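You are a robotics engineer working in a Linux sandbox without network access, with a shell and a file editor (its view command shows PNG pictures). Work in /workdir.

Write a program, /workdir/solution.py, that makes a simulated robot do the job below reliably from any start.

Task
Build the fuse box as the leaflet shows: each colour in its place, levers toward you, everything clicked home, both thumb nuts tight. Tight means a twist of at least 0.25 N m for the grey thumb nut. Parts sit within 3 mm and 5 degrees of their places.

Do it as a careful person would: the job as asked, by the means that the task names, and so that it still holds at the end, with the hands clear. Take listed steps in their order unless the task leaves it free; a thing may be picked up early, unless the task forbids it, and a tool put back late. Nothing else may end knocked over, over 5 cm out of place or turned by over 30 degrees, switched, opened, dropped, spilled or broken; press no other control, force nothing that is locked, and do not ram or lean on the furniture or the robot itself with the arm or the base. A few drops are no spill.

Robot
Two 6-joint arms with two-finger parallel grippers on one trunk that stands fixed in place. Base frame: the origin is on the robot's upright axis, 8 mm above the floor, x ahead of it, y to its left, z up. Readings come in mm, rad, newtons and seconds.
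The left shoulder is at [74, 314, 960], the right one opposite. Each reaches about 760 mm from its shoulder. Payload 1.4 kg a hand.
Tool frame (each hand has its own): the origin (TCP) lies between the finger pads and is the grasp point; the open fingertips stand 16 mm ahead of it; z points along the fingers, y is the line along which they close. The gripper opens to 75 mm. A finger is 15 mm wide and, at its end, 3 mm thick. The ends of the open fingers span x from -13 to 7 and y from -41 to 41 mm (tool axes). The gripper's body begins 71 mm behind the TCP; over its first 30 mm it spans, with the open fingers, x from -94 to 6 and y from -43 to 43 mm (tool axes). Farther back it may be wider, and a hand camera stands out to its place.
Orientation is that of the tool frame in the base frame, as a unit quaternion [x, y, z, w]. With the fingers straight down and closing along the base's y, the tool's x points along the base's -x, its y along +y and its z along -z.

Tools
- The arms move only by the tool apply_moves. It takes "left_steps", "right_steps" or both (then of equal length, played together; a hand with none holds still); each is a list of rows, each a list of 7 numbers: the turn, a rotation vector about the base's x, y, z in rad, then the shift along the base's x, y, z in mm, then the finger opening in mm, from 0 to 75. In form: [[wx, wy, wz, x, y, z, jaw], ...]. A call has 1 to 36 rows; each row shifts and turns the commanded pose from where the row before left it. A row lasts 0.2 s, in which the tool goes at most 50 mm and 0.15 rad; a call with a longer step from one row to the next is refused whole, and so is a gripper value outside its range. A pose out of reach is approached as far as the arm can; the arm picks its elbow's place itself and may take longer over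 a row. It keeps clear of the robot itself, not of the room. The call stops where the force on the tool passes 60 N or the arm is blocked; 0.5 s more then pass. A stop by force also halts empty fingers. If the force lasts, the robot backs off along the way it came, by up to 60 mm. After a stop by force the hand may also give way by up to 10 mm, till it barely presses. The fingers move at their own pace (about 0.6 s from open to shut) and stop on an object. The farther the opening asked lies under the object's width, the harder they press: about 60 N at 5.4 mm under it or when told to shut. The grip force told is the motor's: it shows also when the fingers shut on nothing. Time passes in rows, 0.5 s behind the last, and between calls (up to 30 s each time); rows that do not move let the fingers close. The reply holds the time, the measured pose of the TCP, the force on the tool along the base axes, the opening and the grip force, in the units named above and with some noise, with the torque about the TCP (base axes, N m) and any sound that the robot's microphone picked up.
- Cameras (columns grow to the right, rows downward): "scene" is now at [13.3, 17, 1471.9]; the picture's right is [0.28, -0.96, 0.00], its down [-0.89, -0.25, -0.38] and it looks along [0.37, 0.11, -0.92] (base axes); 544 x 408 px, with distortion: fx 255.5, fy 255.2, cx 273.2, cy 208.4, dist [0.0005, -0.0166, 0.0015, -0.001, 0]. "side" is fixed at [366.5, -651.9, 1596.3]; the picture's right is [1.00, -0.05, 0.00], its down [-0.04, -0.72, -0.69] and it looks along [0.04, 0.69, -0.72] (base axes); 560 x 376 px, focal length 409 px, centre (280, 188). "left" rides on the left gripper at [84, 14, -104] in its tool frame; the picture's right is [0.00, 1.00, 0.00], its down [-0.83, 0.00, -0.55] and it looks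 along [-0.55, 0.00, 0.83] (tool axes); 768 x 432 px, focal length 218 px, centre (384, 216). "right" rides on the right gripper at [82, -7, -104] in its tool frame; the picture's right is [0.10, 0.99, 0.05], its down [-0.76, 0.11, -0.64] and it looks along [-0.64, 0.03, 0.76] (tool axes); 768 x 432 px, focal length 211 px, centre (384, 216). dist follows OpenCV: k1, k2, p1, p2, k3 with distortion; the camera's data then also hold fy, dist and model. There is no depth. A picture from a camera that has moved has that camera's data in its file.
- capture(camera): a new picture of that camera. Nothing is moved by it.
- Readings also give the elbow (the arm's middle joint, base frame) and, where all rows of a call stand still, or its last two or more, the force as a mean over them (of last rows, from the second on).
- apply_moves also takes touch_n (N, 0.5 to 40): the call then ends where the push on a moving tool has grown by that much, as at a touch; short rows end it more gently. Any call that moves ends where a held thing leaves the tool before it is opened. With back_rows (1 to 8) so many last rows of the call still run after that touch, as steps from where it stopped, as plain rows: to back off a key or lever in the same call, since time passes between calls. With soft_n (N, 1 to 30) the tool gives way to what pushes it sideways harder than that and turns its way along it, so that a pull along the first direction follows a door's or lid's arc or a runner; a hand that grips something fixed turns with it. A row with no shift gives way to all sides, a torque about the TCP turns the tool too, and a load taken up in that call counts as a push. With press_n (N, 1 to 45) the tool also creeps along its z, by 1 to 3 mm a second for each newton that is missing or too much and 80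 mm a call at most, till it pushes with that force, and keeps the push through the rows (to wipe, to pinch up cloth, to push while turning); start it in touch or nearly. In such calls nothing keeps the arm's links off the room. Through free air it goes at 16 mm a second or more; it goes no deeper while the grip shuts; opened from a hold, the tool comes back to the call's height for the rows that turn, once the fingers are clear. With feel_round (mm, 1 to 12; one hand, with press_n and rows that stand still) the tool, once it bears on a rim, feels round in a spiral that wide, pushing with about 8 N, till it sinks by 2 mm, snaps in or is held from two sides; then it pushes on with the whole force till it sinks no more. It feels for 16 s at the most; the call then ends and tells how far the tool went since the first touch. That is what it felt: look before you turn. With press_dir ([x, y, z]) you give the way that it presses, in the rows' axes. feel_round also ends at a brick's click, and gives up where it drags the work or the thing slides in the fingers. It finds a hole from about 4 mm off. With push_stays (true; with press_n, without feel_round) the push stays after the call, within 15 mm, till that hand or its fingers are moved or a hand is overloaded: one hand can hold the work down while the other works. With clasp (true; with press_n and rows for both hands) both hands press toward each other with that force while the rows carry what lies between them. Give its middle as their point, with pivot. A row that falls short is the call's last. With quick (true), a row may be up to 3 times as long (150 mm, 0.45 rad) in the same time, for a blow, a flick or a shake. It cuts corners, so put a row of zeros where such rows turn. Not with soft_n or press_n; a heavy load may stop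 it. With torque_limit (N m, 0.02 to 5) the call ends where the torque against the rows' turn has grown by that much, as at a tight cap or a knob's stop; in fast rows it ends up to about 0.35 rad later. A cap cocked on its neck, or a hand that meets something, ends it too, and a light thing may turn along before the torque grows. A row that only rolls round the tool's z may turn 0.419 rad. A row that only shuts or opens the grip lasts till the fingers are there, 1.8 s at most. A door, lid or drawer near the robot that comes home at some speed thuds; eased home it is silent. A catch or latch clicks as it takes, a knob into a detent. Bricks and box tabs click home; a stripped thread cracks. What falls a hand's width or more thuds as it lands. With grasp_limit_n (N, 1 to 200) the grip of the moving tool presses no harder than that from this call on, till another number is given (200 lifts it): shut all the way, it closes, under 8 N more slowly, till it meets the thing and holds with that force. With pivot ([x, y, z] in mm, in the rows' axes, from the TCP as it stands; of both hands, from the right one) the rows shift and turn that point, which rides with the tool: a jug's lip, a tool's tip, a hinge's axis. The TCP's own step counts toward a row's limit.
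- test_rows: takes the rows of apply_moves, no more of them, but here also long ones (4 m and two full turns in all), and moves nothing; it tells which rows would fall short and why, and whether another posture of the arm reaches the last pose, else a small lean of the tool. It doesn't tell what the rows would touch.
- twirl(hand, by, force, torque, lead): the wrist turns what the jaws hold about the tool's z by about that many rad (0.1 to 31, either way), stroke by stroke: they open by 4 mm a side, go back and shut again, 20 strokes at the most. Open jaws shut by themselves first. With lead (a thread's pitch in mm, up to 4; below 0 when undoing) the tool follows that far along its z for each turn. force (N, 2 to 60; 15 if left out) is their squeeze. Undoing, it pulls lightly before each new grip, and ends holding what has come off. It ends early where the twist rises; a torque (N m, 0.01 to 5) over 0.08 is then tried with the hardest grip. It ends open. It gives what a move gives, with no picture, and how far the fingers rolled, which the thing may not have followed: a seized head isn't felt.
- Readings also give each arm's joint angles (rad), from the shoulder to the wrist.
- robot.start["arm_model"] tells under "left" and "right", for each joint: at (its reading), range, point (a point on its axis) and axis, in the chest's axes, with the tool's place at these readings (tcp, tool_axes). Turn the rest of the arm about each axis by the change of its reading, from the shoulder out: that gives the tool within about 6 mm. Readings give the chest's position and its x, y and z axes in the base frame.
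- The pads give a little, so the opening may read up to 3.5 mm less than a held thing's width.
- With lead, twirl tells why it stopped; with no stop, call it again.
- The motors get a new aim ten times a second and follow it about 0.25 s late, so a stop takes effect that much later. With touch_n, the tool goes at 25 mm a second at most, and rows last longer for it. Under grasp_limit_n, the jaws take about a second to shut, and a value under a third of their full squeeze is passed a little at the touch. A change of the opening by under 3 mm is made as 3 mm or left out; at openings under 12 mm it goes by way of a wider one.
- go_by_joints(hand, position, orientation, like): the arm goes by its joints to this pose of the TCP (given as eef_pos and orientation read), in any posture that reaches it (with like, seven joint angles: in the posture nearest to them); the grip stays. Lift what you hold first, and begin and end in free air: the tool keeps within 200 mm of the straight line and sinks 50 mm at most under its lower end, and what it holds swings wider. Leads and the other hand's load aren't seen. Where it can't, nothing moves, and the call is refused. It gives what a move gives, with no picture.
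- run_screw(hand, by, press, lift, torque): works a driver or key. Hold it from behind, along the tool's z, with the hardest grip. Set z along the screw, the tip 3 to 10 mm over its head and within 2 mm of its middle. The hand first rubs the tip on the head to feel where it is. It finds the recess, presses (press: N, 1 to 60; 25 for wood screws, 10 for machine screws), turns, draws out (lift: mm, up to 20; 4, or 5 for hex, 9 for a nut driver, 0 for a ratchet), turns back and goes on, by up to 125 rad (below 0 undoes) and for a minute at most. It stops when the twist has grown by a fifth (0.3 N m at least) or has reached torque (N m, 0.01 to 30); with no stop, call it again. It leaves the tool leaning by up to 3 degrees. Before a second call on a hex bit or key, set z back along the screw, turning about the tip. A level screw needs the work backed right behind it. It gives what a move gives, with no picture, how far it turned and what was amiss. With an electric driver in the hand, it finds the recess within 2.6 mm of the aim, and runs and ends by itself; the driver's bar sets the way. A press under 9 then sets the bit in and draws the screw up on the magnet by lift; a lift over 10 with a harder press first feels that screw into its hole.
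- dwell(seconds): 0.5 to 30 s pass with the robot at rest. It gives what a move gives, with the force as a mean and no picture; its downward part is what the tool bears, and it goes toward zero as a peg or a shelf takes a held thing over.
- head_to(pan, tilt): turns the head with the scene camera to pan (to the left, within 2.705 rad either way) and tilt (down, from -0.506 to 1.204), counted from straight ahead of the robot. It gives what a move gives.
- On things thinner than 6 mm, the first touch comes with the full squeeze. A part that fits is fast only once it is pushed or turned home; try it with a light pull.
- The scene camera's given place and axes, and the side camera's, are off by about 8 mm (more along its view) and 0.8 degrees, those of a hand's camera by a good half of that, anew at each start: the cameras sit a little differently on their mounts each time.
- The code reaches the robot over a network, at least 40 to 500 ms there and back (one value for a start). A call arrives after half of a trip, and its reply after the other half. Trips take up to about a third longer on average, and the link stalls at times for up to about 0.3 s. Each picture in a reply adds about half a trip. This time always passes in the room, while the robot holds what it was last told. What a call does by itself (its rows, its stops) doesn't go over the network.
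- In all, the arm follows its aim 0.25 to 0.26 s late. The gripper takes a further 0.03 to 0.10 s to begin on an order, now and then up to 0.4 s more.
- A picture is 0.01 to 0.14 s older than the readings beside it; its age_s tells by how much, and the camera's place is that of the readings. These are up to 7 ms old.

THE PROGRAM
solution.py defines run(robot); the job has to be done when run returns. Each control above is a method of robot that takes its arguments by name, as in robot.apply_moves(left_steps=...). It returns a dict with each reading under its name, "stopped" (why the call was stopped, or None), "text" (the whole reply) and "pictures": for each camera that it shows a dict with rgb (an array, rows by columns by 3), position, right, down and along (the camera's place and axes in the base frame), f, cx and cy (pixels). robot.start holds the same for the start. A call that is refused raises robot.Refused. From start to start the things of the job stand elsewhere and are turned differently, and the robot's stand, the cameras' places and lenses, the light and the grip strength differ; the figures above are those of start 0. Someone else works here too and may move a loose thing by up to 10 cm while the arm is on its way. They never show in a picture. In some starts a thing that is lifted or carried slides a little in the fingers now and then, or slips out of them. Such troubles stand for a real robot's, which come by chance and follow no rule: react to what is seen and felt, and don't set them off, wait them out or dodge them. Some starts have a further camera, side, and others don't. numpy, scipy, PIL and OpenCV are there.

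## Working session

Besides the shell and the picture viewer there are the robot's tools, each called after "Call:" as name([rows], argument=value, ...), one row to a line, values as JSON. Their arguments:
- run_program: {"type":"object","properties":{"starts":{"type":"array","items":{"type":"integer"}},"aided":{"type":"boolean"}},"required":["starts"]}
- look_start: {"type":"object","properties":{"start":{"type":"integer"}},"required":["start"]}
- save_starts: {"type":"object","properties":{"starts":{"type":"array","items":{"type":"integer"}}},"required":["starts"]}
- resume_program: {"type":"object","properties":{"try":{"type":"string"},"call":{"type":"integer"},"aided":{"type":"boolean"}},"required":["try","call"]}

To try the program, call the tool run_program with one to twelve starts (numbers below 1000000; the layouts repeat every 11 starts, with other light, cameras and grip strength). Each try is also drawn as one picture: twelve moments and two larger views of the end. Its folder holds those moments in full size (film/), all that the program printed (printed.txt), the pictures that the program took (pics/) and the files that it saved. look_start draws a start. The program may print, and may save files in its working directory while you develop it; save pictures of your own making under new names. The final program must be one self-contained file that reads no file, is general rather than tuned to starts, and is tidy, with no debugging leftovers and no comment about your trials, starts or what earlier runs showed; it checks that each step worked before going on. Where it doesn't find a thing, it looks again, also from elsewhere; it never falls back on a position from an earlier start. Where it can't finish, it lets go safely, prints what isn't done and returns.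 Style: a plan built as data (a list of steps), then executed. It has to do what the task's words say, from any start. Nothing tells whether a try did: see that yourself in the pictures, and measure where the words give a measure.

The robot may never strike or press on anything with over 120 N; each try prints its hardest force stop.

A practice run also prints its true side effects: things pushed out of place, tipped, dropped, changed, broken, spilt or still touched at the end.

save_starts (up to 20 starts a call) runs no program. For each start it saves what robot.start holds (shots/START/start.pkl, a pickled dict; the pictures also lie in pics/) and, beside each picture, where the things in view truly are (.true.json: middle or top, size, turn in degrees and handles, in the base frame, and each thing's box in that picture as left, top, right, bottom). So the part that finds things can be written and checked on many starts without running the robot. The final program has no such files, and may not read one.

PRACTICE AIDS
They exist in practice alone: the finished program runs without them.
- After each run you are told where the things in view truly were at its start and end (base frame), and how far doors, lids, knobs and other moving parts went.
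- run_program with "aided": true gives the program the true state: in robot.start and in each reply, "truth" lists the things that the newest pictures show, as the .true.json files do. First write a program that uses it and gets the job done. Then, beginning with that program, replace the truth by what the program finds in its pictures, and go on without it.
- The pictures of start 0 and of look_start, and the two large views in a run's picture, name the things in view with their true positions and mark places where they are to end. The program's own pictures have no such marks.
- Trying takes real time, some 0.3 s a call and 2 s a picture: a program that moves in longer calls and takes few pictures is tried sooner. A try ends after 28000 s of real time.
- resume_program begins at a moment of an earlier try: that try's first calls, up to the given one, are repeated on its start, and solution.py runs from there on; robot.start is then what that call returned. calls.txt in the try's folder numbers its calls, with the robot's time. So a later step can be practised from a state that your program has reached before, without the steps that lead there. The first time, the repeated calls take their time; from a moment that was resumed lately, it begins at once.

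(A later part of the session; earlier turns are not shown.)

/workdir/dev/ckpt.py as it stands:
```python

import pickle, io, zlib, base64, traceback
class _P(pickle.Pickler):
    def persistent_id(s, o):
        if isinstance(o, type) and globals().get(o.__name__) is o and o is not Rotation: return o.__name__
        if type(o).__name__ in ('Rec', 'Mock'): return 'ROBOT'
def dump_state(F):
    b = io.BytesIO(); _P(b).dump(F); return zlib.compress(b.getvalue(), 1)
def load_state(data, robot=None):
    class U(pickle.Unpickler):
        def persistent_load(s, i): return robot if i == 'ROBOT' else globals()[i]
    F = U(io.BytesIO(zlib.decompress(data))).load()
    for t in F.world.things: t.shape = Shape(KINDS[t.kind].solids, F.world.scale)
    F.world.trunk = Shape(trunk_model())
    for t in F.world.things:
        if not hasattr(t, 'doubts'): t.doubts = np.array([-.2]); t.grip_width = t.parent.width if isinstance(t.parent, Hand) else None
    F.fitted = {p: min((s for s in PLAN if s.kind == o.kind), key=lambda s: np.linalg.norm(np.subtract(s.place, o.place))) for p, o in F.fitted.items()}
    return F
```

```bash
cd /workdir && cat dev/lib.py | head -150; cat dev/tr.sh; cat exp/all.py
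```

```text
import sys,time,os; sys.path.insert(0,'/workdir/dev')
from base import *
for f in sorted(glob.glob('/workdir/src/*.py'),key=lambda f:f.replace('_',' ')): exec(compile(open(f).read(),f,'exec'))
toolpose=reading_pose
def rundir(run,start=None): return glob.glob(f'/workdir/runs/{run:03d}_start'+('*' if start is None else str(start)))[0]
def overlay(v,E,s=2,win=None,Ms=None):
    o=cv2.resize(v.rgb.astype(np.uint8),None,fx=s,fy=s,interpolation=cv2.INTER_CUBIC)
    for j,e in enumerate(E):
        off=e.places-(e.pixels*e.normal).sum(1)[:,None]; g=(e.trust*np.exp(-.5*off**2)).max(1) if len(off) else []
        for p,q in zip(e.pixels,g): cv2.circle(o,(int((p[0]*s-.5)*16),int((p[1]*s-.5)*16)),16 if s>=2 else 8,(0,255,0) if q>.25 else (255,0,0),-1,cv2.LINE_AA,4)
    if win: o=o[int(win[1]*s):int(win[3]*s),int(win[0]*s):int(win[2]*s)]
    return o
def loadlog(run,start=None):
    L=[]
    for f in sorted(glob.glob(rundir(run,start)+'/log[0-9]*.pkl')): L+=pickle.load(open(f,'rb'))
    return L
def decode(p): return dict(p,rgb=cv2.imdecode(p['rgb'],1)[:,:,::-1].copy())
def logviews(run,st,flipped=False):
    out=[]; last=None
    for e in loadlog(run,st):
        if 'left_eef_pos' in e['r']: last=e['r']
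        if e['name']=='capture':
            for c,p in e['r']['pictures'].items():
                p=decode(p); v=View(flip(p) if flipped and c in SIDES else p); v.cam=c; v.last=last; v.e=e; v.pic=p
                if c in SIDES: v.tool=toolpose(last,c); v.w=last[c+'_gripper_width']
                out.append(v)
    return out
def load9(st):
    """views of run 9 in the board's frame"""
    C=pickle.load(open(f'/workdir/dev/c9_{st}.pkl','rb')); V=logviews(9,st)[1:]; K=inv(C['board'])
    for v,P,T in zip(V,C['poses'],C['tools']):
        v.pose=K@P; v.own=[(Shape(fingers_model(v.w,range(3))),K@T),(Shape(palm_model(v.w)),K@T)]
    sh={k:Shape(KINDS[k].solids,C['scale']) for k in KINDS}
    return V,sh,[(sh['board'],np.eye(4)),(sh['base'],K@C['base']),(Shape(table_model()),np.eye(4))],C
exec(open('/workdir/dev/ckpt.py').read())
def fmt(T): return f"{T[:3,3].round(1).tolist()} {np.degrees(rotvec(T)).round(1).tolist()}"
def ck(run,st,n): return load_state(open(glob.glob(rundir(run,st)+f'/ck{n:04d}_*')[0],'rb').read())
def extra_text(r):
    return ' | '.join(l for l in r['text'].split('\n') if l and l!='taken' and not l.startswith(('left','right','clock','chest','head pan','stops so far')))
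def calls(L,a,b,name=None):
    for e in L:
        if not a<=e['n']<=b: continue
        r=e['r']; kw=e['kw']
        if e['name']=='capture':
            s=''
            if name: s=' '.join(f"{t['centre']} y{t['yaw']:.0f} t{t['tilt']} {t['foot_top_z']}" for t in r.get('truth',[]) if name in t['name']).replace('.0','')
            if 'things' in e:
                B=inv(e['things'][1][1]); s+=''.join(f" | {k} {fmt(B@T)} {n} {u:.2f}" for k,T,n,u,h in e['things'] if h)+f" base {e['things'][1][3]:.2f}"
            print(e['n'],'cap',kw['camera'][0],s); continue
        h=kw.get('hand') or ('left' if 'left_steps' in kw else 'right'); rows=np.array(kw.get(h+'_steps',[[0]*7]),float)
        print(e['n'],h[0],len(rows),rows[:,3:6].sum(0).round(1).tolist(),{k:v for k,v in kw.items() if 'steps' not in k and k!='press_dir'} or '','->',np.array(r[h+'_eef_pos']).tolist(),'F',np.round(r.get(h+'_mean force',r[h+'_wrist_force'])).astype(int).tolist(),'w',r[h+'_gripper_width'],extra_text(r)[:170])
def eview(e):
    c=e['kw']['camera']; v=View(decode(e['r']['pictures'][c]))
    if 'cam' in e: v.pose=e['cam']; v.develop(e['gain'],np.array([e['palette'][i] if n in GROUND else c for i,(n,c) in enumerate(PAINTS.items())],np.float32))
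    return v
@cache
def kshape(k,s): return Shape(KINDS[k].solids,s)
def eitems(e):
    B=e['things'][0][1]
    return [(kshape(k,e['scale']),T) for k,T,*_ in e['things']]+[(Shape(fingers_model(w,range(3))+palm_model(w)),T) for T,w in e['hands'].values()]+[(Shape(table_model()),B),(Shape(leaflet_model(208,'white')),B@e['leaflet'])]
def show(L,ns,name='a',win=(234,20,534,220),s=2,mode='side',cols=None):
    ims=[]; D={e['n']:e for e in L}
    for n in ns:
        e=D[n]; v=eview(e); x0,y0,x1,y1=win or (0,0,*v.size)
        up=lambda a:np.ascontiguousarray(cv2.resize(np.clip(a,0,255).astype(np.uint8),None,fx=s,fy=s,interpolation=cv2.INTER_CUBIC)[::-1,::-1])
        im=up(v.rgb[y0:y1,x0:x1]); more=[]
        if 'things' in e and mode!='raw':
            d=Drawing(v,eitems(e),(np.array([x0,y0]),np.array([x1,y1])),fine=max(int(s),1))
            if mode=='side': more=[up(d.rgb)]
            else:
                f=d.face[::-1,::-1]; m=(f!=np.roll(f,1,0))|(f!=np.roll(f,1,1)); m&=(np.add.outer(np.arange(len(m)),np.arange(m.shape[1]))%3==0); im[m]=(255,0,255)
        cv2.putText(im,str(n),(3,14),0,.5,(255,0,0),1); ims+=[im]+more
    sheet(ims,cols or 2,name)
def moves(L,name,tol=1.6):
    last=[]
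    for e in L:
        if e['name']!='capture': continue
        for t in e['r'].get('truth',[]):
            if name in t['name'] and not any(np.abs(np.array(t['centre'])-c).max()<tol for c in last):
                last.append(t['centre']); print(e['n'],t['centre'],t['yaw'],t['tilt'],t['foot_top_z'])
def sounds(L): print([(e['n'],extra_text(e['r'])[:60]) for e in L if extra_text(e['r'])])
def tcalls(L,a,b,name,ref=None):
    """compact calls; truth of the nearest `name` to the held part, in the frame of the truth `ref`=(name, kit xyz of its centre)"""
    out=[]; R=None
    for e in L:
        r=e['r']; kw=e['kw']
        if ref and 'things' in e:
            for t in r.get('truth',[]):
                if ref[0] in t['name']: B=e['things'][1][1]; R=pose(B[:3,:3],np.array(t['centre'])-B[:3,:3]@(np.array(ref[1])*e['scale']))
        if not a<=e['n']<=b: continue
        if e['name']=='capture':
            s=f"\n{e['n']} cap{kw['camera'][0]}"
            if 'things' in e:
                B=inv(e['things'][1][1]); H=[(k,T,n,u) for k,T,n,u,h in e['things'] if h]
                for k,T,n,u in H:
                    c=apply(T,kshape(k,e['scale']).middle); s+=f" est{apply(B,c).round(1).tolist()}{np.degrees(rotvec(B@T)).round(1).tolist()} {n}/{u:.2f}"
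                    tt=[t for t in r.get('truth',[]) if name in t['name']]
                    if tt:
                        t=min(tt,key=lambda t:np.linalg.norm(t['centre']-c)); s+=f" true{(apply(inv(R),t['centre']) if R is not None else np.array(t['centre'])).round(1).tolist()} y{t['yaw']:.0f} t{t['tilt']}"
                s+=f" b{e['things'][1][3]:.2f}"
            out.append(s.replace(', ',',')); continue
        h=kw.get('hand') or ('left' if 'left_steps' in kw else 'right'); rows=np.array(kw.get(h+'_steps',[[0]*7]),float)
        out.append(f" | {rows[:,3:6].sum(0).round().astype(int).tolist()}F{np.round(r.get(h+'_mean force',r[h+'_wrist_force'])).astype(int).tolist()}".replace(', ',',')+(f" w{r[h+'_gripper_width']}" if abs(rows[:,:6]).max()<1e-9 else '')+extra_text(r)[:70])
    print(''.join(out))
def crops(items,name='a',size=300,cols=4,mode='side',margin=10):
    """items: (entry, kind[, index]) -> real|model crops around that thing"""
    ims=[]
    for e,kind in items:
        v=eview(e); C=[T for k,T,*_ in e['things'] if k==kind]; T=min(C,key=lambda T:np.linalg.norm(T[:3,3]-apply(v.pose,[0,-30,150])))
        lo,hi=v.window([(kshape(kind,e['scale']),T)],margin); c=(lo+hi)//2; r=min(max(hi-lo)//2,214); c=np.clip(c,r,v.size-r); lo,hi=c-r,c+r
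        up=lambda a:np.ascontiguousarray(cv2.resize(np.clip(a,0,255).astype(np.uint8),(size,size),interpolation=cv2.INTER_CUBIC)[::-1,::-1])
        im=up(v.rgb[lo[1]:hi[1],lo[0]:hi[0]]); cv2.putText(im,str(e['n']),(3,14),0,.5,(255,0,0),1); ims.append(im)
        if mode=='side': ims.append(up(Drawing(v,eitems(e),(lo,hi),fine=3).rgb))
    sheet(ims,cols,name)
def near(L,kind,d=200):
    return [(e['n'],round(np.linalg.norm(T[:3,3]-e['cam'][:3,3])),round(float(u),2),(h or '-')[0]) for e in L if 'things' in e for k,T,n,u,h in e['things'] if k==kind and n>20 and np.linalg.norm(T[:3,3]-e['cam'][:3,3])<d]
exec(open('/workdir/dev/tune.py').read())
exec(open('/workdir/dev/det.py').read())
def cap(L,n): return min((e for e in L if 'things' in e),key=lambda e:abs(e['n']-n+.1))
def resid(L,start):
    """reading minus integrated command, per call"""
    out=[]; aim={}
    for e in L:
        r,kw=e['r'],e['kw']
        if not aim: aim={h:reading_pose(start or r,h) for h in SIDES}
        if e['name']!='apply_moves': continue
        h='left' if 'left_steps' in kw else 'right'
        for row in kw[h+'_steps']: aim[h]=nudge(aim[h],np.roll(row[:6],3))
        T=reading_pose(r,h); out.append((e['n'],h,gap(aim[h],T),np.array(r.get(h+'_mean force',r[h+'_wrist_force'])),extra_text(r)))
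        if r['stopped']: aim[h]=T
    return out
def at(L,ns,point=None,r=60,size=240,cols=5,name='a',model=False,items=None):
    """crops round a base-frame point (or the tool) in several captures; r in mm"""
    ims=[]
    for LL,n,p in items or [(L,n,point) for n in ns]:
        e=cap(LL,n); v=eview(e); p=apply(e['hands'][e['kw']['camera']][0],[0,0,15]) if p is None else np.array(p,float)
        c=v.project(p).astype(int); k=int(min(r*v.f/max(apply(inv(v.pose),p)[2],30),200)); c=np.clip(c,k,v.size-k); lo,hi=c-k,c+k
        up=lambda a:np.ascontiguousarray(cv2.resize(np.clip(a,0,255).astype(np.uint8),(size,size),interpolation=cv2.INTER_CUBIC)[::-1,::-1])
        im=up(v.rgb[lo[1]:hi[1],lo[0]:hi[0]]); cv2.putText(im,str(e['n']),(3,14),0,.5,(255,0,0),1); ims.append(im)
        if model: ims.append(up(Drawing(v,eitems(e),(lo,hi),fine=3).rgb))
    sheet(ims,cols,name)
def caps(L,a,b): return [e['n'] for e in L if 'things' in e and a<=e['n']<=b]
#!/bin/sh
# tr.sh RUN STARTS... : only troubles, with the line before
r=$1; shift
for s in "$@"; do echo "== $s"; grep -v -e "^   off" -e '!! nut \[' -e '!! final' /workdir/runs/0${r}_start$s/trace.txt | grep -B1 -E '!!|##|missing \[.+\]' --no-group-separator | sed -E 's/ c[0-9.]+//; s/\.0([],])/\1/g; s/!! [a-z ]*: (the )?/!! /' | cut -c1-${W:-110} | awk '!s[$0]++' | head -${N:-40}; done
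def experiment(F):
    for step in PLAN:
        if step in F.fitted.values(): continue
        if not F.bring(step):
            say('failed', step.kind, F.robot.n)
            if any(F.world.held_by(h) for h in F.hands) or step.kind == 'cover': break
    F.withdraw()
```

```bash
cd /workdir && ls runs | grep 019 && cat dev/nuts.py && python3 dev/nuts.py 19 23 24 25 27 29 31 | cut -c1-400; cat dev/ed.py; grep -n "self.play\|self.line(\|self.step(" src/*.py | grep -E "return|=" | grep -v "rest=\|slack=" 
```

```text
019_start22
019_start23
019_start24
019_start25
019_start26
019_start27
019_start28
019_start29
019_start30
019_start31
019_start32
import sys,re
for st in sys.argv[2:]:
    print('\n==',st,end='')
    for l in open(f'/workdir/runs/0{sys.argv[1]}_start{st}/trace.txt'):
        l=l.replace('np.float64','').strip()
        if '!! nut [' in l:
            v=re.findall(r'\[([^\]]*)\]',l); print(f" {float(v[3].split(',')[2]):.1f}/{round(100*float(v[1].split()[2]))}"+('S' if 'stopped' in l else ''),end='')
        elif '!! final' in l: print(' F',' '.join(str(round(100*float(x))) for x in re.findall(r'\(([-0-9.]+)\)',l)),end=';')
        elif ' nut' in l and 'cover' not in l: print('\n'+l[:75],end='')

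== 23
[772] nut pick c1.7 l at[0,0,12] yy z[0.5,0.0,-0.9] sk0 lean30
[786] nut lay c3.0 [350.0,0.0]
[857] nut drag c12.9 l from[123.0,118.0,6.0] by[-120.0,-0.0,0.0] at[4.0,10.
[1066] nut pick c1.6 l at[0,0,12] yy z[0.0,0.0,-1.0] sk0 lean0
[1077] nut fit c0.0 17.0/3 17.1/6 17.5/6 18.0/5 18.5/2 19.0/7 19.4/7 19.8/3 20.2/1 20.7/4 21.2/1 21.7/-4S F 0 2 -1 7 3 2 3 7; 21.8/5 22.1/7 22.4/-10S F 15 18 20 24 25 28 45 65;
[1225] !! nut: the right arm fell short 22.8/-10S F 19 24 27 28 29 28 31 29 32 32 45 34 35 37 29 37 35 37 33 40 41 44;
[1272] !! nut: the right arm fell short 22.9/44 F 29 39 42 42;
[1311] nut drag c13.9 l from[34.0,115.0,6.0] by[-200.0,-0.0,0.0] at[3.0,-9.
[1321] !! nut: the nut is not where it was
[1347] !! nut: no way to bring it is found
[1355] !! nut: no way to bring it is found
[1363] !! nut: no way to bring it is found
[1371] !! nut: no way to bring it is found
[1379] !! nut: no way to bring it is found
## failed nut 1379
== 24
[1069] nut drag c13.9 l from[110.0,142.0,6.0] by[20.0,-0.0,0.0] at[0.0,0.0,
[1079] nut drag c14.1 l from[128.0,143.0,6.0] by[-20.0,0.0,0.0] at[7.0,8.0,
[1088] nut drag c13.9 l from[117.0,140.0,6.0] by[-0.0,20.0,0.0] at[4.0,0.0,
[1101] nut drag c14.9 l from[132.0,145.0,6.0] by[-40.0,0.0,0.0] at[3.0,10.0
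[1304] nut pick c2.2 l at[0,0,12] yy z[0.5,0.0,-0.9] sk0 lean30
[1316] nut fit c0.0
[1353] !! nut: the left arm fell short 14.6/6 15.0/4 15.4/5 15.9/6 16.4/4 16.8/6 17.4/6 17.8/-7S F 4 4 1 4 7 6 5 4; 18.1/4 18.3/4 18.7/5 19.2/6 19.7/6 20.1/11 20.5/7 20.9/6 21.4/-8S F 11 22 34 42 48;
[1495] !! nut: the right arm fell short 21.4/-17S F 17 15 19 22 28 25 24 31 38 28 26 28 27 28 28 29 29 24 38 28 37 43 36 31 38 37 42 43;
[1550] !! nut: the right arm fell short 21.4/-1S F 16 35 39 33 33 42 43;
[1583] !! nut: the right arm fell short 21.8/10
[1603] !! nut: the nut has come off
[1620] nut drag c12.9 r from[133.0,146.0,6.0] by[40.0,-0.0,0.0] at[10.0,-3.
[1632] nut pick c12.4 r at[0,0,19] yy z[0.7,0.0,-0.7] sk0 lean45
[1647] nut lay c0.0 [310.0,0.0]
[1656] nut pick c1.6 l at[0,0,12] yy z[0.0,0.0,-1.0] sk0 lean0
[1667] nut fit c0.0
[1798] nut lay c3.3 [310.0,1.0]
[1809] !! nut: the nut does not go into its place
## failed nut 1809
[1809] nut pick c2.2 l at[0,0,12] yy z[-0.3,0.0,-1.0] sk0 lean15
[1820] nut fit c0.0
[1841] !! nut: the nut is not home
[1841] nut pick c2.4 l at[0,0,12] yy z[-0.5,0.0,-0.9] sk0 lean30
[1851] !! nut: the fingers shut to 0.0 mm, not 26.6 mm
[1851] !! nut: no way to bring it is found
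[1904] nut pick c5.5 l at[0,0,12] yy z[0.5,0.0,-0.9] sk0 lean30
[1917] nut fit c0.0
[1937] !! nut: the nut is not home
[1937] nut pick c2.7 l at[0,0,12] yy z[0.5,0.0,-0.9] sk0 lean30
[1945] !! nut: the fingers do not get round the nut
[1945] nut pick c3.8 r at[0,0,12] yy z[0.7,0.0,-0.7] sk0 lean45
[1962] nut fit c0.0
[1984] !! nut: the nut is not home
## failed nut 1984
== 25
== 27
[340] nut drag c15.8 l from[-212.0,150.0,6.0] by[-60.0,-0.0,0.0] at[1.0,4.0
[350] nut drag c14.2 l from[-256.0,159.0,5.0] by[-40.0,-0.0,0.0] at[5.0,2.0
[360] !! switch: the nut is not where it was
[384] nut drag c14.8 l from[-186.0,182.0,5.0] by[-60.0,-0.0,0.0] at[-7.0,-7
[394] nut drag c14.0 l from[-239.0,184.0,6.0] by[-0.0,-20.0,0.0] at[-1.0,-9
[404] nut pick c4.9 l at[-2,0,18] yy z[0.7,0.0,-0.7] sk0 lean45
[416] nut lay c2.8 [290.0,-220.0]
[1524] nut pick c2.8 l at[0,0,11] yy z[-0.5,0.0,-0.9] sk0 lean30
[1540] nut fit c0.0 14.9/4 15.1/6 15.4/4 15.6/5 15.7/1 15.9/5 16.1/3 16.3/3 16.4/5 16.6/8 16.8/7 17.0/3 17.2/8 17.4/6 17.6/8 17.8/-1 18.0/7 18.1/5 18.3/12 18.5/9 18.6/1 18.8/14 19.0/13 19.1/19 F 9 17 22 24 15 17 15 20 26 33 28 32 33 30 22 33 28 34 37 38 34 39 34 37 39 37 36 42 38 43 40 26 42 39 32 54;
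[1773] nut pick c12.4 l at[0,0,18] yy z[0.7,0.0,-0.7] sk0 lean45
[1775] !! nut: the nut is another way round
[1775] !! nut: no way to bring it is found
[1783] nut pick c14.6 l at[0,0,18] yy z[-0.7,0.0,-0.7] sk0 lean46
[1794] nut lay c0.0 [310.0,0.0]
[1804] nut pick c1.7 r at[0,0,11] yy z[0.0,0.0,-1.0] sk0 lean0
[1816] !! nut: the nut is another way round
[1816] nut lay c3.0 [310.0,-220.0]
[1827] !! nut: no way to bring it is found
[1835] nut pick c1.7 r at[0,0,11] yy z[0.0,0.0,-1.0] sk0 lean0
[1837] !! nut: the nut is another way round
[1837] !! nut: no way to bring it is found
## failed nut 1837
== 29
[1173] nut pick c2.4 l at[0,0,11] yy z[0.5,0.0,-0.9] sk0 lean30
[1184] nut fit c0.0 16.2/0 16.5/5 17.3/5 17.8/4 18.3/2 18.7/3 19.2/3 19.7/6 20.0/6 20.6/4 21.0/3 21.5/-9S F 16 18 15 24 24 24 23 25 23 31 29 18 28 26 32 30 34 34 33 36 39 36 32 37 38 38 40 36 42 50;
[1326] !! nut: the right arm fell short 21.6/-16S F 18 46 45;
[1353] !! nut: the right arm fell short 21.5/35 F 20 42 50;
[1382] nut pick c5.8 l at[0,0,18] yy z[-0.7,0.0,-0.7] sk0 lean45
[1395] nut fit c0.0 15.1/7 15.3/9 15.6/7 15.9/10 16.1/1 16.4/6 16.5/5 16.8/0 17.2/-6 17.3/13 17.6/4 17.9/1 18.1/0 18.4/2 18.6/-1 18.9/7 19.1/37 F 9 13 26 18 4 14 24 17 18 17 21 25 25 33 32 33 32 38 42 42;
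== 31
[1405] nut pick c2.3 l at[0,0,11] yy z[0.5,0.0,-0.9] sk0 lean30
[1421] nut fit c0.0 15.2/5 15.5/2 15.8/3 16.3/5 16.8/3 17.3/1 17.8/2 18.3/4 18.7/1 19.2/4 19.8/-9S F 3 9 2 5 0 1 5 4; 20.1/3 20.4/2 20.8/10 21.3/-9S F 12 41 53;
[1567] !! nut: the right arm fell short 21.3/19 F 27 38 33 33 36 39 38 43 39 41 38 44 48;
[1605] nut pick c2.7 l at[0,0,11] yy z[0.5,0.0,-0.9] sk0 lean30
[1619] nut fit c0.0 13.8/6 14.1/3 14.5/2 14.7/2 15.1/3 15.4/3 15.7/6 16.1/5 16.3/-1 16.6/6 16.9/2 17.2/-2 17.6/0 17.8/7 18.0/6 18.2/-3 18.5/-15S F 13 32 9 14 22 18 21 22 21 24 31 50 33 46 38;
import re
def sub(f,a,b,n=1):
    p=f'/workdir/src/{f}.py' if '/' not in f else f; s=open(p).read(); assert s.count(a)>=1,(f,a); assert n!=1 or s.count(a)==1,(f,a,s.count(a)); open(p,'w').write(s.replace(a,b))
def fn(f,name,new):
    """replaces a def (method or function) by name; new='' deletes it"""
    p=f'/workdir/src/{f}.py' if '/' not in f else f; L=open(p).read().split('\n')
    i=[k for k,l in enumerate(L) if re.match(r'\s*(def|class) '+name+r'\b',l)]; assert len(i)==1,(name,i); i=i[0]
    ind=len(L[i])-len(L[i].lstrip()); j=i+1
    while j<len(L) and (not L[j].strip() or len(L[j])-len(L[j].lstrip())>ind): j+=1
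    if new:
        while not L[j-1].strip(): j-=1
    open(p,'w').write('\n'.join(L[:i]+(new.strip('\n').split('\n') if new else [])+L[j:]))
src/i_move.py:92:        return self.play(hand, self.straight(hand, self.aimed_pose(hand), T, pace), **options)
src/i_move.py:95:        return self.line(hand, shift(vector) @ self.aimed_pose(hand), pace, **options)
src/i_move.py:243:                return self.play(hand, aims)
src/j_work.py:387:            return self.play(hand, [self.aim_for(hand, tool(heading)) for heading in headings], **options)
```

```bash
cd /workdir && cat src/f_find.py
```

```text
# --------------------------------------------------------------------------------------------
# Finding things by their colours
# --------------------------------------------------------------------------------------------

BINS = (24, 56, 56)     # brightness and two hues
GROUND = ('wood', 'table', 'mat')


def colour_codes(rgb):
    light, *hues = np.moveaxis(np.log(rgb + 25) @ HUE_AXES, -1, 0)
    stretch = 27 / np.sqrt(np.hypot(*hues) + 0.12)
    places = [(light - 5.8) * 6] + [hue * stretch + 28 for hue in hues]
    return np.ravel_multi_index([place.astype(np.int32) for place in places], BINS, mode='clip')


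def colour_odds(name, rgb):
    """Log odds of each colour code for a paint on faces that look sideways, and on faces that look up."""
    chance, tables, ground = np.random.default_rng(0), [], name in GROUND
    doubt, shadow = (0.1, 0.65) if ground else (0.25, 0.3)
    for level, wander, bounce, gloss in ((0.56, 0.33, 0.085 if name == 'white' else 0.14, 0.02), (1, 0.17, 0.02, 0.08)):
        a, b, c, d, e = chance.normal(size=(5, 20000, 1))
        colour = np.mean(rgb) + (rgb - np.mean(rgb)) * np.exp(doubt * a)
        colour += chance.normal(size=colour.shape) * 0.2 * doubt * np.ptp(rgb)
        warmth = (bounce * abs(c) + 0.02 * np.roll(c, 1) - 0.01) * [0.8, 0, -1]
        colour *= level * np.exp(wander * b - shadow * np.maximum(e - 0.3, 0) + warmth)
        colour += (230 - colour) * gloss * np.maximum(d, 0) ** 2 * (not ground)
        if name == 'fir':       # it shows in thin lines only, which blend with what is around
            colour += (colour[:, 1:2] * [1.25, 1, 0.45] - colour) * np.clip(0.15 + 0.25 * np.roll(d, 2), 0, 0.6)
            colour *= np.exp(0.3 * d) * 0.8 / np.sqrt(level)
            colour += (PAINTS['wood'] - colour) * np.clip(0.2 * np.roll(d, 1), 0, 0.4)
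        codes = colour_codes(np.clip(colour + chance.normal(size=colour.shape) * 2, 0, 255))
        density = gaussian_filter(np.bincount(codes, minlength=np.prod(BINS)).reshape(BINS).astype(float), 0.7)
        tables.append(np.log(60 * density / density.max() + 1).ravel())
    return np.array(tables, np.float32)


@cache
def palette_odds(palette):
    return np.array([colour_odds(name, rgb) for name, rgb in zip(PAINTS, palette)])


def learn_colours(views, items):
    """From known items: gains that make a camera's white white, and the paints as it then shows them."""
    seen = {name: [] for name in ('white',) + GROUND}
    for view in views:
        drawing = Drawing(view, items + view.own, fine=1)
        paint = (drawing.paint * (drawing.rise > 0.9))[drawing.face]
        for name, found in seen.items():
            found.append(view.rgb[cv2.erode((paint == PAINT[name]).astype(np.uint8), np.ones((3, 3))) > 0][::7])
    palette = np.array(list(PAINTS.values()), np.float32)
    white = np.vstack(seen.pop('white'))
    cast = np.median(unit(white[white.max(1) <= max(250, np.percentile(white.max(1), 10))]), axis=0)
    gain = palette[PAINT['white']] / cast / np.percentile(np.linalg.norm(white, axis=1), 60)
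    for name, found in seen.items():
        found = np.vstack(found) * gain
        hues = (np.log(found + 25) @ HUE_AXES)[:, 1:]
        commonest = np.median(hues, axis=0)
        for _ in range(6):
            near = np.linalg.norm(hues - commonest, axis=1)
            near = near <= np.percentile(near, 35)
            commonest = hues[near].mean(0)
        palette[PAINT[name]] = np.percentile(found[near], 60, axis=0)
    return gain.astype(np.float32), palette


class Search:
    """Looks in several views for what the known items leave unexplained."""

    def __init__(self, views, world, without=()):
        self.views, self.ground, self.chance = views, world.ground, world.chance
        self.level = world.board.pose[2, 3]
        self.codes = [colour_codes(view.rgb).astype(np.int32) for view in views]
        self.odds = [palette_odds(tuple(map(tuple, view.palette))) for view in views]
        self.explain(world.items(without))

    def explain(self, items):
        self.items, self.known, self.nearness = items, [], []
        for view, code, odds in zip(self.views, self.codes, self.odds):
            drawing = Drawing(view, items + view.own, fine=1)
            paint = drawing.paint[drawing.face]
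            known = odds[paint, (drawing.rise > 0.7).astype(int)[drawing.face], code]
            known = np.where(paint > 0, known, odds[1:].max((0, 1))[code] - 0.5)
            self.known.append(np.maximum(known, 0.7))
            self.nearness.append(drawing.nearness)

    def score(self, shape, poses, count=240):
        """From -1 to 1: how much better the pictures are explained with the shape at each pose."""
        points, normals, paints = (a[:count] for a in shape.dots)
        points, normals = np.c_[points, np.ones(len(points))].T.astype(np.float32), normals.T.astype(np.float32)
        looks = (2 * paints + (poses[:, 2, :3] @ normals > 0.7)) * np.prod(BINS)
        total, weight = np.outer([-0.03, 0.1], np.full(len(poses), len(paints)))
        for view, code, odds, known, nearness in zip(self.views, self.codes, self.odds, self.known, self.nearness):
            M = (inv(view.pose) @ poses)[:, :3].astype(np.float32)
            middle = view.pixels(M[:, :, 3])
            some = np.flatnonzero((M[:, 2, 3] > 40) & (abs(middle - view.centre) < view.size * 0.6).all(1))
            local, facing = M[some] @ points, M[some, :, :3] @ normals
            near = 1 / np.maximum(local[:, 2], 10)
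            u, v = ((local[:, k] * near * view.f + view.centre[k]).astype(np.int32) for k in (0, 1))
            inside = (u >= 0) & (u < view.size[0]) & (v >= 0) & (v < view.size[1])
            at = (v * view.size[0] + u) * inside
            share = np.maximum(-(local * facing).sum(1), 0) / (local ** 2).sum(1) * view.f
            share *= inside & (nearness.take(at) * (local[:, 2] - 6) < 1)
            gain = np.clip((odds.take(looks[some] + code.take(at)) - known.take(at)) / 2.5, -1, 1)
            total[some] += (share * gain).sum(1)
            weight[some] += share.sum(1)
        return total / weight

    def evidence(self, shape, T):
        """How many pixels the shape covers at this pose, and how many more of them it explains better than worse."""
        gains = [np.zeros(20)]
        for view, code, odds, known in zip(self.views, self.codes, self.odds, self.known):
            if view.shows(apply(T, shape.middle)):
                (u0, v0), (u1, v1) = window = view.window([(shape, T)], 1)
                drawing = Drawing(view, [(shape, T)] + self.items + view.own, window, fine=1)
                paint = drawing.paint[drawing.face]
                gain = odds[paint, (drawing.rise > 0.7).astype(int)[drawing.face], code[v0:v1, u0:u1]] - known[v0:v1, u0:u1]
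                gain = np.where(np.isin(paint, FICKLE), np.maximum(2.5 - known[v0:v1, u0:u1], 0), gain)
                gains.append(np.clip(gain / 2.5, -1, 1)[drawing.mask(0)])
        return sum(map(len, gains)), sum(map(np.sum, gains))

    def in_the_open(self, shape, poses):
        centres = poses[:, :3] @ [*shape.middle, 1]
        return np.all([(abs(apply(inv(T), centres + up * UP) - other.middle) > other.high - other.middle - 2).any(1)
                       for other, T in self.items if other.radius < 200 for up in (0, 20)], axis=0)

    def merit(self, shape, rests, poses, count=240):
        """The score, less something for poses that lean, float or sink."""
        corners = poses[:, :3, :3] @ shape.corners[::3].T + poses[:, :3, 3:]
        level = self.ground(corners.transpose(0, 2, 1).reshape(-1, 3))[0].reshape(corners[:, 2].shape)
        height = (corners[:, 2] - level).min(1)
        lean = 1 - (poses[:, 2, :3] @ np.array(rests)[:, 2, :3].T).max(1)
        return self.score(shape, poses, count) - np.minimum(5 * lean, 0.1) - np.minimum((height - 1) ** 2 / 250, 0.6)

    def guesses(self, shape, rests, paint, count):
        """Resting poses that put a point of this paint on an unexplained pixel of its colour."""
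        poses = [np.zeros((0, 4, 4))]
        points, normals, paints = shape.dots
        pairs = np.argwhere((np.array(rests)[:, 2, :3] @ normals.T > (0.5 if paint == 'white' else -0.5)) & (paints == PAINT[paint]))
        for view, code, odds, known in zip(self.views, self.codes, self.odds, self.known):
            own = odds[PAINT[paint], 1] if paint == 'white' else odds[PAINT[paint]].max(0)
            likely = (own > odds[1:].max((0, 1)) - 2)[code] & (own[code] > known + 1.5)
            pixels = np.argwhere(likely)[:, ::-1] + 0.5
            spots = view.on_level(pixels, self.level + 20)
            pixels = pixels[self.ground(spots)[1] & (np.linalg.norm(spots - view.pose[:3, 3], axis=1) < 900)]
            if len(pixels) < 3 or not len(pairs):
                continue
            n = min(count // len(self.views), 50 * len(pixels))
            pixels = pixels[self.chance.integers(len(pixels), size=n)]
            rest, point = pairs[self.chance.integers(len(pairs), size=n)].T
            T = np.array(rests)[rest]
            T[:, :3, :3] = Rotation.from_rotvec(self.chance.uniform(0, 2 * np.pi, (n, 1)) * UP).as_matrix() @ T[:, :3, :3]
            arm = np.einsum('nij,nj->ni', T[:, :3, :3], points[point])
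            rise = arm[:, 2:] - (T[:, 2, :3] @ shape.corners.T).min(1, keepdims=True)
            level = self.ground(view.on_level(pixels, self.level + rise))[0]
            T[:, :3, 3] = view.on_level(pixels, level[:, None] + rise) - arm
            poses.append(T[self.ground(T[:, :3, 3])[1]])
        return np.concatenate(poses)

    def improve(self, shape, rests, T):
        """Climbs from a pose to the best one nearby."""
        middle = shift(shape.middle)
        for size in (1.0, 0.8, 0.6, 0.45, 0.3, 0.2):
            steps = self.chance.normal(size=(160, 6)) * self.freedom(shape) * size
            steps[0] = 0
            poses = np.tile(T @ middle, (len(steps), 1, 1))
            poses[:, :3, :3] = Rotation.from_rotvec(steps[:, 3:]).as_matrix() @ poses[:, :3, :3]
            poses[:, :3, 3] += steps[:, :3]
            best = np.argsort(-self.merit(shape, rests, poses @ inv(middle), 140))[:5]
            T = nudge(T @ middle, steps[best].mean(0)) @ inv(middle)
        return T

    @staticmethod
    def freedom(shape):
        """How far a roughly known pose may be off."""
        return np.r_[5, 5, 2, np.array([2, 2, 7]) / max(shape.radius, 20)]

    def settle(self, shape, T, reaches=(5, 3, 2)):
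        """Fits a pose to the edges in the nearest views.  Gives it with the share of edges that were found."""
        centre = apply(T, shape.middle)
        views = sorted((v for v in self.views if v.shows(centre)), key=lambda v: np.linalg.norm(v.pose[:3, 3] - centre))
        for reach in reaches:
            sets = [Edges(Drawing(view, [(shape, T)] + self.items + view.own, view.window([(shape, T)], 8)), 0, reach)
                    for view in views[:7]]
            A = screws(inv(T) @ shift(centre)) * self.freedom(shape) * max(0.7, reach / 6)
            x, _, support = adjust([[edges for edges in sets if len(edges.points)]], [T], np.zeros(6), A @ A.T)
            T = T @ twist(x)
        return T, support[0]

    def best(self, shape, rests, poses, count=8):
        """The best pose near any of these, with its merit by colours and by edges."""
        poses = poses[self.in_the_open(shape, poses)]
        for dots, kept in ((16, 5000), (60, 500), (240, 500)):
            poses = poses[np.argsort(-self.score(shape, poses, dots))[:kept]]
        found, tried = [], np.zeros(len(poses))
        while len(poses) and len(found) < 2 * count:
            found.append(self.improve(shape, rests, poses[0]))
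            away = np.linalg.norm((poses - poses[0])[:, :3] @ [*shape.middle, 1], axis=1)
            alike = (poses[:, :3, :3] * poses[0, :3, :3]).sum((1, 2)) > 2.5
            tried += away < 50
            keep = ((away > 0.4 * shape.radius) | ~alike) & (tried < 5 + count * (away.max() < 50))
            poses, tried = poses[keep], tried[keep]
        found = np.reshape(found, (-1, 4, 4))
        scores = self.merit(shape, rests, found) - 2 * ~self.in_the_open(shape, found)
        best = [self.settle(shape, found[i]) for i in np.argsort(-scores)[:count] if scores[i] > -0.05]
        best = [(self.merit(shape, rests, T[None])[0] + 2 * support, T) for T, support in best
                if support > 0.1 and self.in_the_open(shape, T[None])[0]]
        return max(best, key=lambda pair: pair[0], default=(0, None))

    def find(self, part, rests, paints, enough):
        """Where a part lies, if it is in sight.  Where it seems to be, all ways of lying are tried."""
        shape = part.shape
        merit, T = self.best(shape, rests, np.concatenate([self.guesses(shape, rests, paint, 30000) for paint in paints]))
        if 0.2 < merit < 1:
            x, y, _ = centre = apply(T, shape.middle)
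            poses = np.array([turn('z', a) @ rest @ shift(-shape.middle) for rest in rests for a in range(0, 360, 5)])
            poses[:, 2, 3] += self.ground(centre)[0] - (poses[:, 2, :3] @ shape.corners.T + poses[:, 2, 3:]).min(1)
            poses = np.concatenate([shift(x + a, y + b, 0) @ poses for a in range(-8, 9, 4) for b in range(-8, 9, 4)])
            merit, T = max((merit, T), self.best(shape, rests, poses), key=lambda pair: pair[0])
        return T if merit > enough else None

    def rivals(self, part):
        """The poses that look like a part's own, and for each how much better (log) it agrees with the pictures."""
        shape, kind, T = part.shape, KINDS[part.kind], part.pose
        poses = [T] + [T @ A for A in kind.look_alikes]
        if isinstance(part.parent, Hand):
            misfits = [abs(np.ptp(apply(inv(part.parent.pose) @ U, shape.corners)[:, 1]) - part.parent.width) for U in poses]
            possible = np.array(misfits) < misfits[0] + 1.5
        else:
            ups = np.array([(rest @ twin)[2, :3] for rest in kind.rests for twin in kind.twins])
            possible = [U is T or (ups @ U[2, :3]).max() > 0.8 for U in poses]
            poses = [shift((apply(T, shape.corners).min(0) - apply(U, shape.corners).min(0)) * UP) @ U for U in poses]
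        area, evidence, support = np.zeros((3, len(poses)))
        for k in np.flatnonzero(possible):
            poses[k], support[k] = self.settle(shape, poses[k])
            area[k], evidence[k] = self.evidence(shape, poses[k])
        evidence += max(0.3 * area.max() - evidence[possible].max(), 0)
        worth = np.log(np.maximum(evidence, 1) * (support + 0.3))
        return poses[1:], np.where(possible, np.clip(worth - worth[0], -1, 3), -1)[1:]

    def has_moved(self, part):
        """Whether a part is plainly seen near by, but not where it was taken to be."""
        shape, kind = part.shape, KINDS[part.kind]
        T, support = self.settle(shape, part.pose)
        T = self.find(part, kind.rests, kind.paints, max(self.merit(shape, kind.rests, T[None])[0] + 2 * support + 0.3, 0.6))
        return T is not None and 10 < cdist(apply(T, shape.corners), apply(part.pose, shape.corners)).min(1).max() < 150


def from_above(view, image, z, x, y):
    """The image laid onto the level z, in steps of 3 mm."""
    X, Y = np.meshgrid(np.arange(*x, 3.0), np.arange(*y, 3.0), indexing='ij')
    return np.log(sample(image, view.project(np.dstack([X, Y, np.full(X.shape, z)]))) + 25)


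def find_base(view, shapes, guess, distance, turns):
    """The base's rough pose near a guess, by comparing top views.  Gives the likeness and the pose."""
    x, y, z = guess[:3, 3].round() + 8 * UP
    seen = from_above(view, view.rgb, z, (x - 120 - distance, x + 120 + distance),
                      (y - 150 - distance, y + 150 + distance))
    found = []
    for angle in turns:
        T = guess @ turn('z', angle)
        drawn = Drawing(view, [(shape, T) for shape in shapes], fine=1).rgb
        model = from_above(view, drawn, z, (x - 120, x + 120), (y - 150, y + 150))
        _, likeness, _, (j, i) = cv2.minMaxLoc(cv2.matchTemplate(seen, model, cv2.TM_CCOEFF_NORMED))
        found.append((likeness, shift(3 * i - distance, 3 * j - distance, 0) @ T))
    return max(found, key=lambda pair: pair[0])
```

```bash
cd /workdir && for s in 24 27 29; do echo == $s; grep -E '!! nut \[|!! final|fell short' runs/019_start$s/trace.txt | sed 's/np.float64//g' | grep -B1 -A2 final | grep -v '!! final' | cut -c1-230; done; ls runs/019_start27 | grep -v "^ck\|^log"; tail -5 runs/019_start27/printed.txt | cut -c1-300
```

```text
== 24
[1415] !! nut [ 0.05 -0.24 -0.07] [ 4. -0.  3.] 25.3 stopped in row 4 (left hand): the torque grew by the amount asked; the commanded pose is now the measured one [-2.3,-0.6,17.8] [86.2,155.5,5.6] [-6.9,0.2,0.5] [-0.3,-0.0,-1.2]
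[1436] !! nut [ 0.01 -0.03  0.04] [ 5. -1.  3.] 25.6 False [-2.4,-0.5,18.1] [86.1,155.3,6.0] [-7.1,0.5,0.5] [-0.3,-0.0,-1.1]
[1442] !! nut [-0.11  0.1   0.04] [ 6. -0.  1.] 25.6 False [-2.4,-0.5,18.3] [85.9,155.2,6.0] [-7.6,0.8,0.5] [-0.3,-0.0,-1.1]
--
[1481] !! nut [-0.03  0.   -0.08] [5. 0. 1.] 25.9 stopped in row 9 (left hand): the torque grew by the amount asked; the commanded pose is now the measured one [-2.7,-0.2,21.4] [85.7,154.4,5.7] [-7.6,1.1,0.4] [-0.3,-0.0,-1.0]
[1495] !! nut: the right arm fell short
[1513] !! nut [ 0.1   0.14 -0.17] [4. 0. 2.] 25.6 stopped in row 4 (left hand): the torque grew by the amount asked; the commanded pose is now the measured one [-2.9,-0.2,21.4] [87.2,154.1,4.8] [-8.7,2.9,0.5] [-0.3,-0.1,-1.6]
[1550] !! nut: the right arm fell short
[1567] !! nut [ 0.03 -0.06 -0.01] [-6.  2. -1.] 0.0 stopped in row 15 (left hand): the held thing left the tool; the commanded pose is now the measured one [-2.8,-0.3,21.4] [87.3,154.8,5.2] [-10.4,4.7,0.5] [-0.3,-0.1,-2.2]
[1583] !! nut: the right arm fell short
[1598] !! nut [0.06 0.25 0.1 ] [-1. -5. 20.] 0.0 False [-1.7,-0.3,21.8] [-87.9,-155.1,-1.5] [-11.4,5.4,0.4] [-0.3,-0.1,-2.3]
== 27
[1718] !! nut [-0.01  0.04  0.19] [-4.  2. -1.] 23.9 True [5.1,-1.1,19.1] [134.5,-83.8,-42.3] [-27.8,0.6,0.4] [-0.2,-0.1,2.0]
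== 29
[1287] !! nut [ 0.01  0.14 -0.09] [ 2.  0. -0.] 23.8 stopped in row 19 (left hand): the torque grew by the amount asked; the commanded pose is now the measured one [0.0,-0.6,21.5] [-86.1,-150.0,1.0] [-4.8,9.1,0.3] [-0.3,-0.0,2.0]
[1326] !! nut: the right arm fell short
[1341] !! nut [-0.02  0.06 -0.16] [ 9. -3.  2.] 24.1 stopped in row 3 (left hand): the torque grew by the amount asked; the commanded pose is now the measured one [-0.1,-0.6,21.6] [-85.8,-149.2,1.6] [-5.5,10.9,0.4] [-0.3,-0.0,1.1]
[1353] !! nut: the right arm fell short
[1369] !! nut [-0.11 -0.12  0.35] [ 5. -1.  1.] 24.5 True [-0.0,-0.7,21.5] [-85.6,-149.1,1.9] [-6.1,12.1,0.4] [-0.3,-0.0,0.5]
[1431] !! nut [-0.13  0.11  0.07] [-2. -3. -2.] 24.5 False [2.8,-0.1,15.1] [108.0,-107.7,-34.2] [-6.4,12.4,0.5] [-0.3,-0.1,0.2]
[1437] !! nut [-0.27  0.07  0.09] [-8. -6.  0.] 24.5 False [3.1,-0.1,15.3] [108.7,-107.9,-33.8] [-6.2,12.3,0.5] [-0.3,-0.1,0.3]
--
[1527] !! nut [ 0.18 -0.02  0.37] [-6. -8.  0.] 24.1 True [6.5,-0.2,19.1] [109.3,-107.4,-32.8] [-3.2,7.9,0.4] [-0.3,-0.1,-0.7]
calls.txt
film
film.png
pics
printed.txt
solution.py
trace.txt
failed switch 443
failed nut 1837
calls 1840 cpu 384
```

```bash
cd /workdir && cat dev/runmock.py dev/mk.sh /tmp/all.sh; cat dev/build.py; wc dev/*.py
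```

```text
"""runmock.py SV first last : runs PLAN[first:last] on a mock, earlier parts placed"""
exec(open('/workdir/dev/lib.py').read()); exec(open('/workdir/dev/mock.py').read()); exec(open('/workdir/dev/trace.py').read())
_drag=Fitter.drag; _braced=braced; PEND=[]
def _d(self,part,leg): PEND[:]=[(min((t for t in self.robot.things if t[0]==part.kind),key=lambda t:apart(t[1],part.pose)[0]),leg.way)]; _drag(self,part,leg)
def braced(*a):
    while PEND: t,w=PEND.pop(); t[1]=shift(w)@t[1]
    return _braced(*a)
Fitter.drag=_d
def topview(F,name='a',extra=()):
    W=F.world; v=View(dict(rgb=np.zeros((420,1200,3),np.uint8),f=3000,cx=600,cy=290,right=[1,0,0],down=[0,-1,0],along=[0,0,-1],position=[0,0,3000])); v.pose=W.board.pose@v.pose
    return np.clip(Drawing(v,W.items()[:-1]+list(extra)).rgb,0,255).astype(np.uint8)
def mockup(a,first):
    F0=load_state(open(f'/workdir/dev/sv/{a}.ck','rb').read()); W0=F0.world; st=int(a.split('_')[1])
    M=Mock(st%11,dict(scale=W0.scale,board=W0.board.pose,parts=[],leaflet=W0.leaflet_rel)); F=Fitter(M); W=F.world
    W.correct(np.r_[W0.scale-1,np.zeros(STATES-1)]); W.put(W.board,W0.board.pose,None,spread(0,0)); W.put(W.base,W0.board.pose,W.board,spread(0,0)); W.doubt(); W.cov*=.02; W.fix_scale(); W.leaflet_rel=W0.leaflet_rel
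    for p,q in zip(W.parts,W0.parts):
        if q.rel is not None: W.put(p,q.pose,W.board,spread(1,1))
        if q.rel is not None and flat_pose(W,p) is not None: W.put(p,flat_pose(W,p),W.board,spread(1,1))
    for step in PLAN[:first]:
        p=[p for p in W.parts if p.kind==step.kind and p not in F.fitted][0]; F.fitted[p]=step; W.put(p,F.seat(step),W.base,spread(.3,.3))
    M.things=[[p.kind,p.pose.copy()]+[1]*(p in F.fitted) for p in W.parts if p.rel is not None]
    return F,M
if len(sys.argv)>3:
  first,last=map(int,sys.argv[1:3])
  for a in sys.argv[3:]:
    F,M=mockup(a,first); t=time.time()
    for step in PLAN[first:last]:
        if not F.bring(step): print('FAILED',step.kind)
    print('start',a,'calls',M.calls,'pics',M.pics,'time',round(time.time()-t),flush=True)
#!/bin/bash
# mk.sh first last svs... : mock in two processes
export OMP_NUM_THREADS=1; a=$1; b=$2; shift; shift
printf '%s\n' "$@" | xargs -P2 -I{} sh -c "timeout 1500 python3 /workdir/dev/runmock.py $a $b {} > /tmp/m_{}.txt 2>&1"
for s in "$@"; do grep -hv -e "^   off" -e "^nut \[" -e "^final" /tmp/m_$s.txt | sed 's/^\[0\] //' | cut -c1-150 | uniq | tail -${N:-20}; done
N=200 /workdir/dev/mk.sh 0 19 17_0 15_1 14_2 17_3 12_4 9_5 13_6 12_7 14_8 11_9 9_10 > /tmp/all.txt 2>&1
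"""build.py [final] | [exp file] [run start call]"""
import sys, glob, base64
src = ''.join(open(f).read() for f in sorted(glob.glob('/workdir/src/*.py'), key=lambda f: f.replace('_', ' ')))
a = sys.argv[1:]
if a != ['final']:
    for n in ('rec', 'trace', 'ckpt', 'tail'): src += open(f'/workdir/dev/{n}.py').read()
    src += '\n' + open(f'/workdir/exp/{a[0]}.py').read()
    resume = None
    if len(a) > 1:
        f = glob.glob(f'/workdir/runs/{int(a[1]):03d}_start{a[2]}*/ck{int(a[3]):04d}_*.bin')[0]; print(f)
        resume = (int(a[3]), base64.b64encode(open(f, 'rb').read()))
    src += f'\nRESUME = {resume!r}\n'
compile(src, 'solution.py', 'exec'); open('/workdir/solution.py', 'w').write(src); print(len(src))
   45   107  4786 dev/ba.py
   51   176  3219 dev/base.py
   13    73   723 dev/build.py
   31    96  1905 dev/bundle.py
    4    16   286 dev/cache9.py
   21    75  1336 dev/cal9.py
   18   113  1015 dev/ckpt.py
   28    93  1587 dev/col9.py
   28   102  1513 dev/comp.py
   17    62   980 dev/comp2.py
   22    82  1165 dev/data8.py
   65   322  4658 dev/det.py
   47   174  2885 dev/det8.py
   37   158  2633 dev/det9.py
   12    74   769 dev/ed.py
   36   137  2373 dev/far.py
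   25   176  1298 dev/find0.py
   51   250  3355 dev/fit.py
   64   253  3818 dev/fit8.py
   30   122  2020 dev/init8.py
   19    52  1014 dev/kin.py
  142   679  9654 dev/lib.py
   34   143  2009 dev/lib_old.py
   65   238  4435 dev/mock.py
   65   173  6751 dev/models0.py
    9    50   573 dev/nuts.py
    1     2    60 dev/q.py
   22   141  1162 dev/rec.py
   29   105  1788 dev/refit.py
   29   132  2059 dev/runmock.py
   25   100  1699 dev/simple.py
   37   160  2318 dev/simple2.py
   32   115  1577 dev/sv.py
   51   218  2214 dev/tail.py
   25   102  1646 dev/trace.py
   54   243  4042 dev/tune.py
 1284  5314 85325 total
```

```bash
cd /workdir && ./q "
sys.argv=['x']; exec(open('dev/runmock.py').read())
ims=[]
for sv in '17_0 15_1 14_2 17_3 12_4 9_5 13_6 12_7 14_8 11_9 9_10'.split():
    F,M=mockup(sv,0); im=np.ascontiguousarray(topview(F)); B=inv(F.world.board.pose)
    for s in SIDES:
        c=apply(B,ROOT[s]); 
        for r in (560,640): cv2.circle(im,(int(600+c[0]),int(290-c[1])),r,(255,0,0),1)
    im=cv2.resize(im[:,20:1180],None,fx=.62,fy=.62,interpolation=cv2.INTER_AREA); cv2.putText(im,sv,(3,14),0,.5,(255,0,0),1); ims.append(im)
sheet(ims,2,'a')
"; cat dev/tail.py dev/trace.py
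```

```text
def _hooks():
    look = Crew.look
    def look2(self, hand, *a, **k):
        v = look(self, hand, *a, **k); W = self.world
        self.robot.note(cam=v.pose, gain=hand.gain, palette=hand.palette, scale=W.scale, leaflet=W.leaflet_rel,
                        things=[(t.kind, t.pose, t.shown, t.support, getattr(t.parent, 'side', None)) for t in W.known()],
                        hands={h.side: (h.pose, h.width) for h in self.hands})
        return v
    Crew.look = look2
    spot = Crew.spot
    def spot2(self, search, parts):
        import fcntl, os
        with suppress(OSError), open(f'/tmp/spot{os.getpid() % 2}.lock', 'w') as lock:
            if len(search.views) > 8: fcntl.flock(lock, fcntl.LOCK_EX)
            return spot(self, search, parts)
        return spot(self, search, parts)
    Crew.spot = spot2
    def wrap(name):
        f = getattr(Fitter, name)
        def g(self, *a, **k):
            open(f'ck{self.robot.n - 1:04d}_{name}.bin', 'wb').write(dump_state(self))
            return f(self, *a, **k)
        setattr(Fitter, name, g)
    for n in CHECKPOINTS:
        if hasattr(Fitter, n): wrap(n)
CHECKPOINTS = ('pick', 'lay', 'hand_over', 'fit', 'tighten', 'push_home', 'drag')
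_hooks()
_run = run
import builtins
_R = [None]
def print(*a, **k):
    log(f'[{_R[0].n}] !!', *a)
def say(*a):
    log('##', *a); builtins.print(*a)
def run(robot):
    R = Rec(robot); t = _time.process_time(); _TR[0] = open('trace.txt', 'w'); _R[0] = R
    try:
        if RESUME:
            R.n = RESUME[0] + 1; F = load_state(base64.b64decode(RESUME[1]), R)
        else:
            F = Fitter(R); F.survey(); open(f'ck{R.n - 1:04d}_survey.bin', 'wb').write(dump_state(F))
            log('missing', [p.kind for p in F.world.parts if p.rel is None], f'scale {F.world.scale:.3f}')
        experiment(F)
    except BaseException:
        say(traceback.format_exc()[-700:])
    say(f'calls {R.n} cpu {_time.process_time() - t:.0f}'); R.flush()
def layout(F):
    T=[t for e in F.robot.log for t in e['r'].get('truth',[]) if 'cover' in t['name']]
    C={0:(619,-78),1:(624,-45),3:(555,-375),6:(665,-181),8:(601,-93)}
    return min(C,key=lambda k:np.linalg.norm(np.array(T[0]['centre'][:2])-C[k]))

import time as _time
_TR = [None]
def log(*a):
    if _TR[0] is None: print(*a, flush=True)
    else: _TR[0].write(' '.join(map(str, a)) + '\n'); _TR[0].flush()
def _kit(W,T): return inv(W.base.pose)@T
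def _fmt(T): return f"{T[:3,3].round(1).tolist()} {np.degrees(rotvec(T)).round(1).tolist()}".replace(', ',',')
def _trace():
    def wrap(name):
        f=getattr(Fitter,name)
        def g(self,part,leg,*a):
            W=self.world; s=f"[{getattr(self.robot,'n',0)}] {part.kind} {name} c{leg.cost:.1f}"
            if leg.hand and leg.grasp is not None:
                G=grasps_of(part.kind,W.scale).poses[leg.grasp]; s+=f" {leg.hand.side[0]} at{(G@[*PAD_MIDDLE,1])[:3].round().astype(int).tolist()} y{'xyz'[abs(G[:3,1]).argmax()]} z{G[:3,2].round(1).tolist()} sk{leg.skew} lean{np.degrees(np.arccos(-.99999*(leg.pose@G)[2,2])):.0f}"
            if name=='lay': s+=f" {leg.pose[:2,3].round().tolist()}"
            if name=='drag': s+=f" {leg.hand.side[0]} from{apply(inv(W.board.pose),part.centre).round().tolist()} by{(leg.way@W.board.pose[:3,:3]).round().tolist()} at{apply(inv(leg.pose)@leg.tool,[0,0,TIP]).round().tolist()} lean{np.degrees(np.arccos(-leg.tool[2,2])):.0f}"
            log(s.replace(', ',',')); r=f(self,part,leg,*a)
            if name=='fit' and part.rel is not None:
                D=min((inv(self.seat(a[0]))@part.pose@t for t in KINDS[part.kind].twins),key=lambda D:apart(D,np.eye(4))[1]); log('   off',_fmt(D),f'sup {part.support:.2f} base',_fmt(W.base.rel))
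            return r
        setattr(Fitter,name,g)
    for n in ('pick','lay','hand_over','fit','drag'):
        if hasattr(Fitter,n): wrap(n)
_trace()
```

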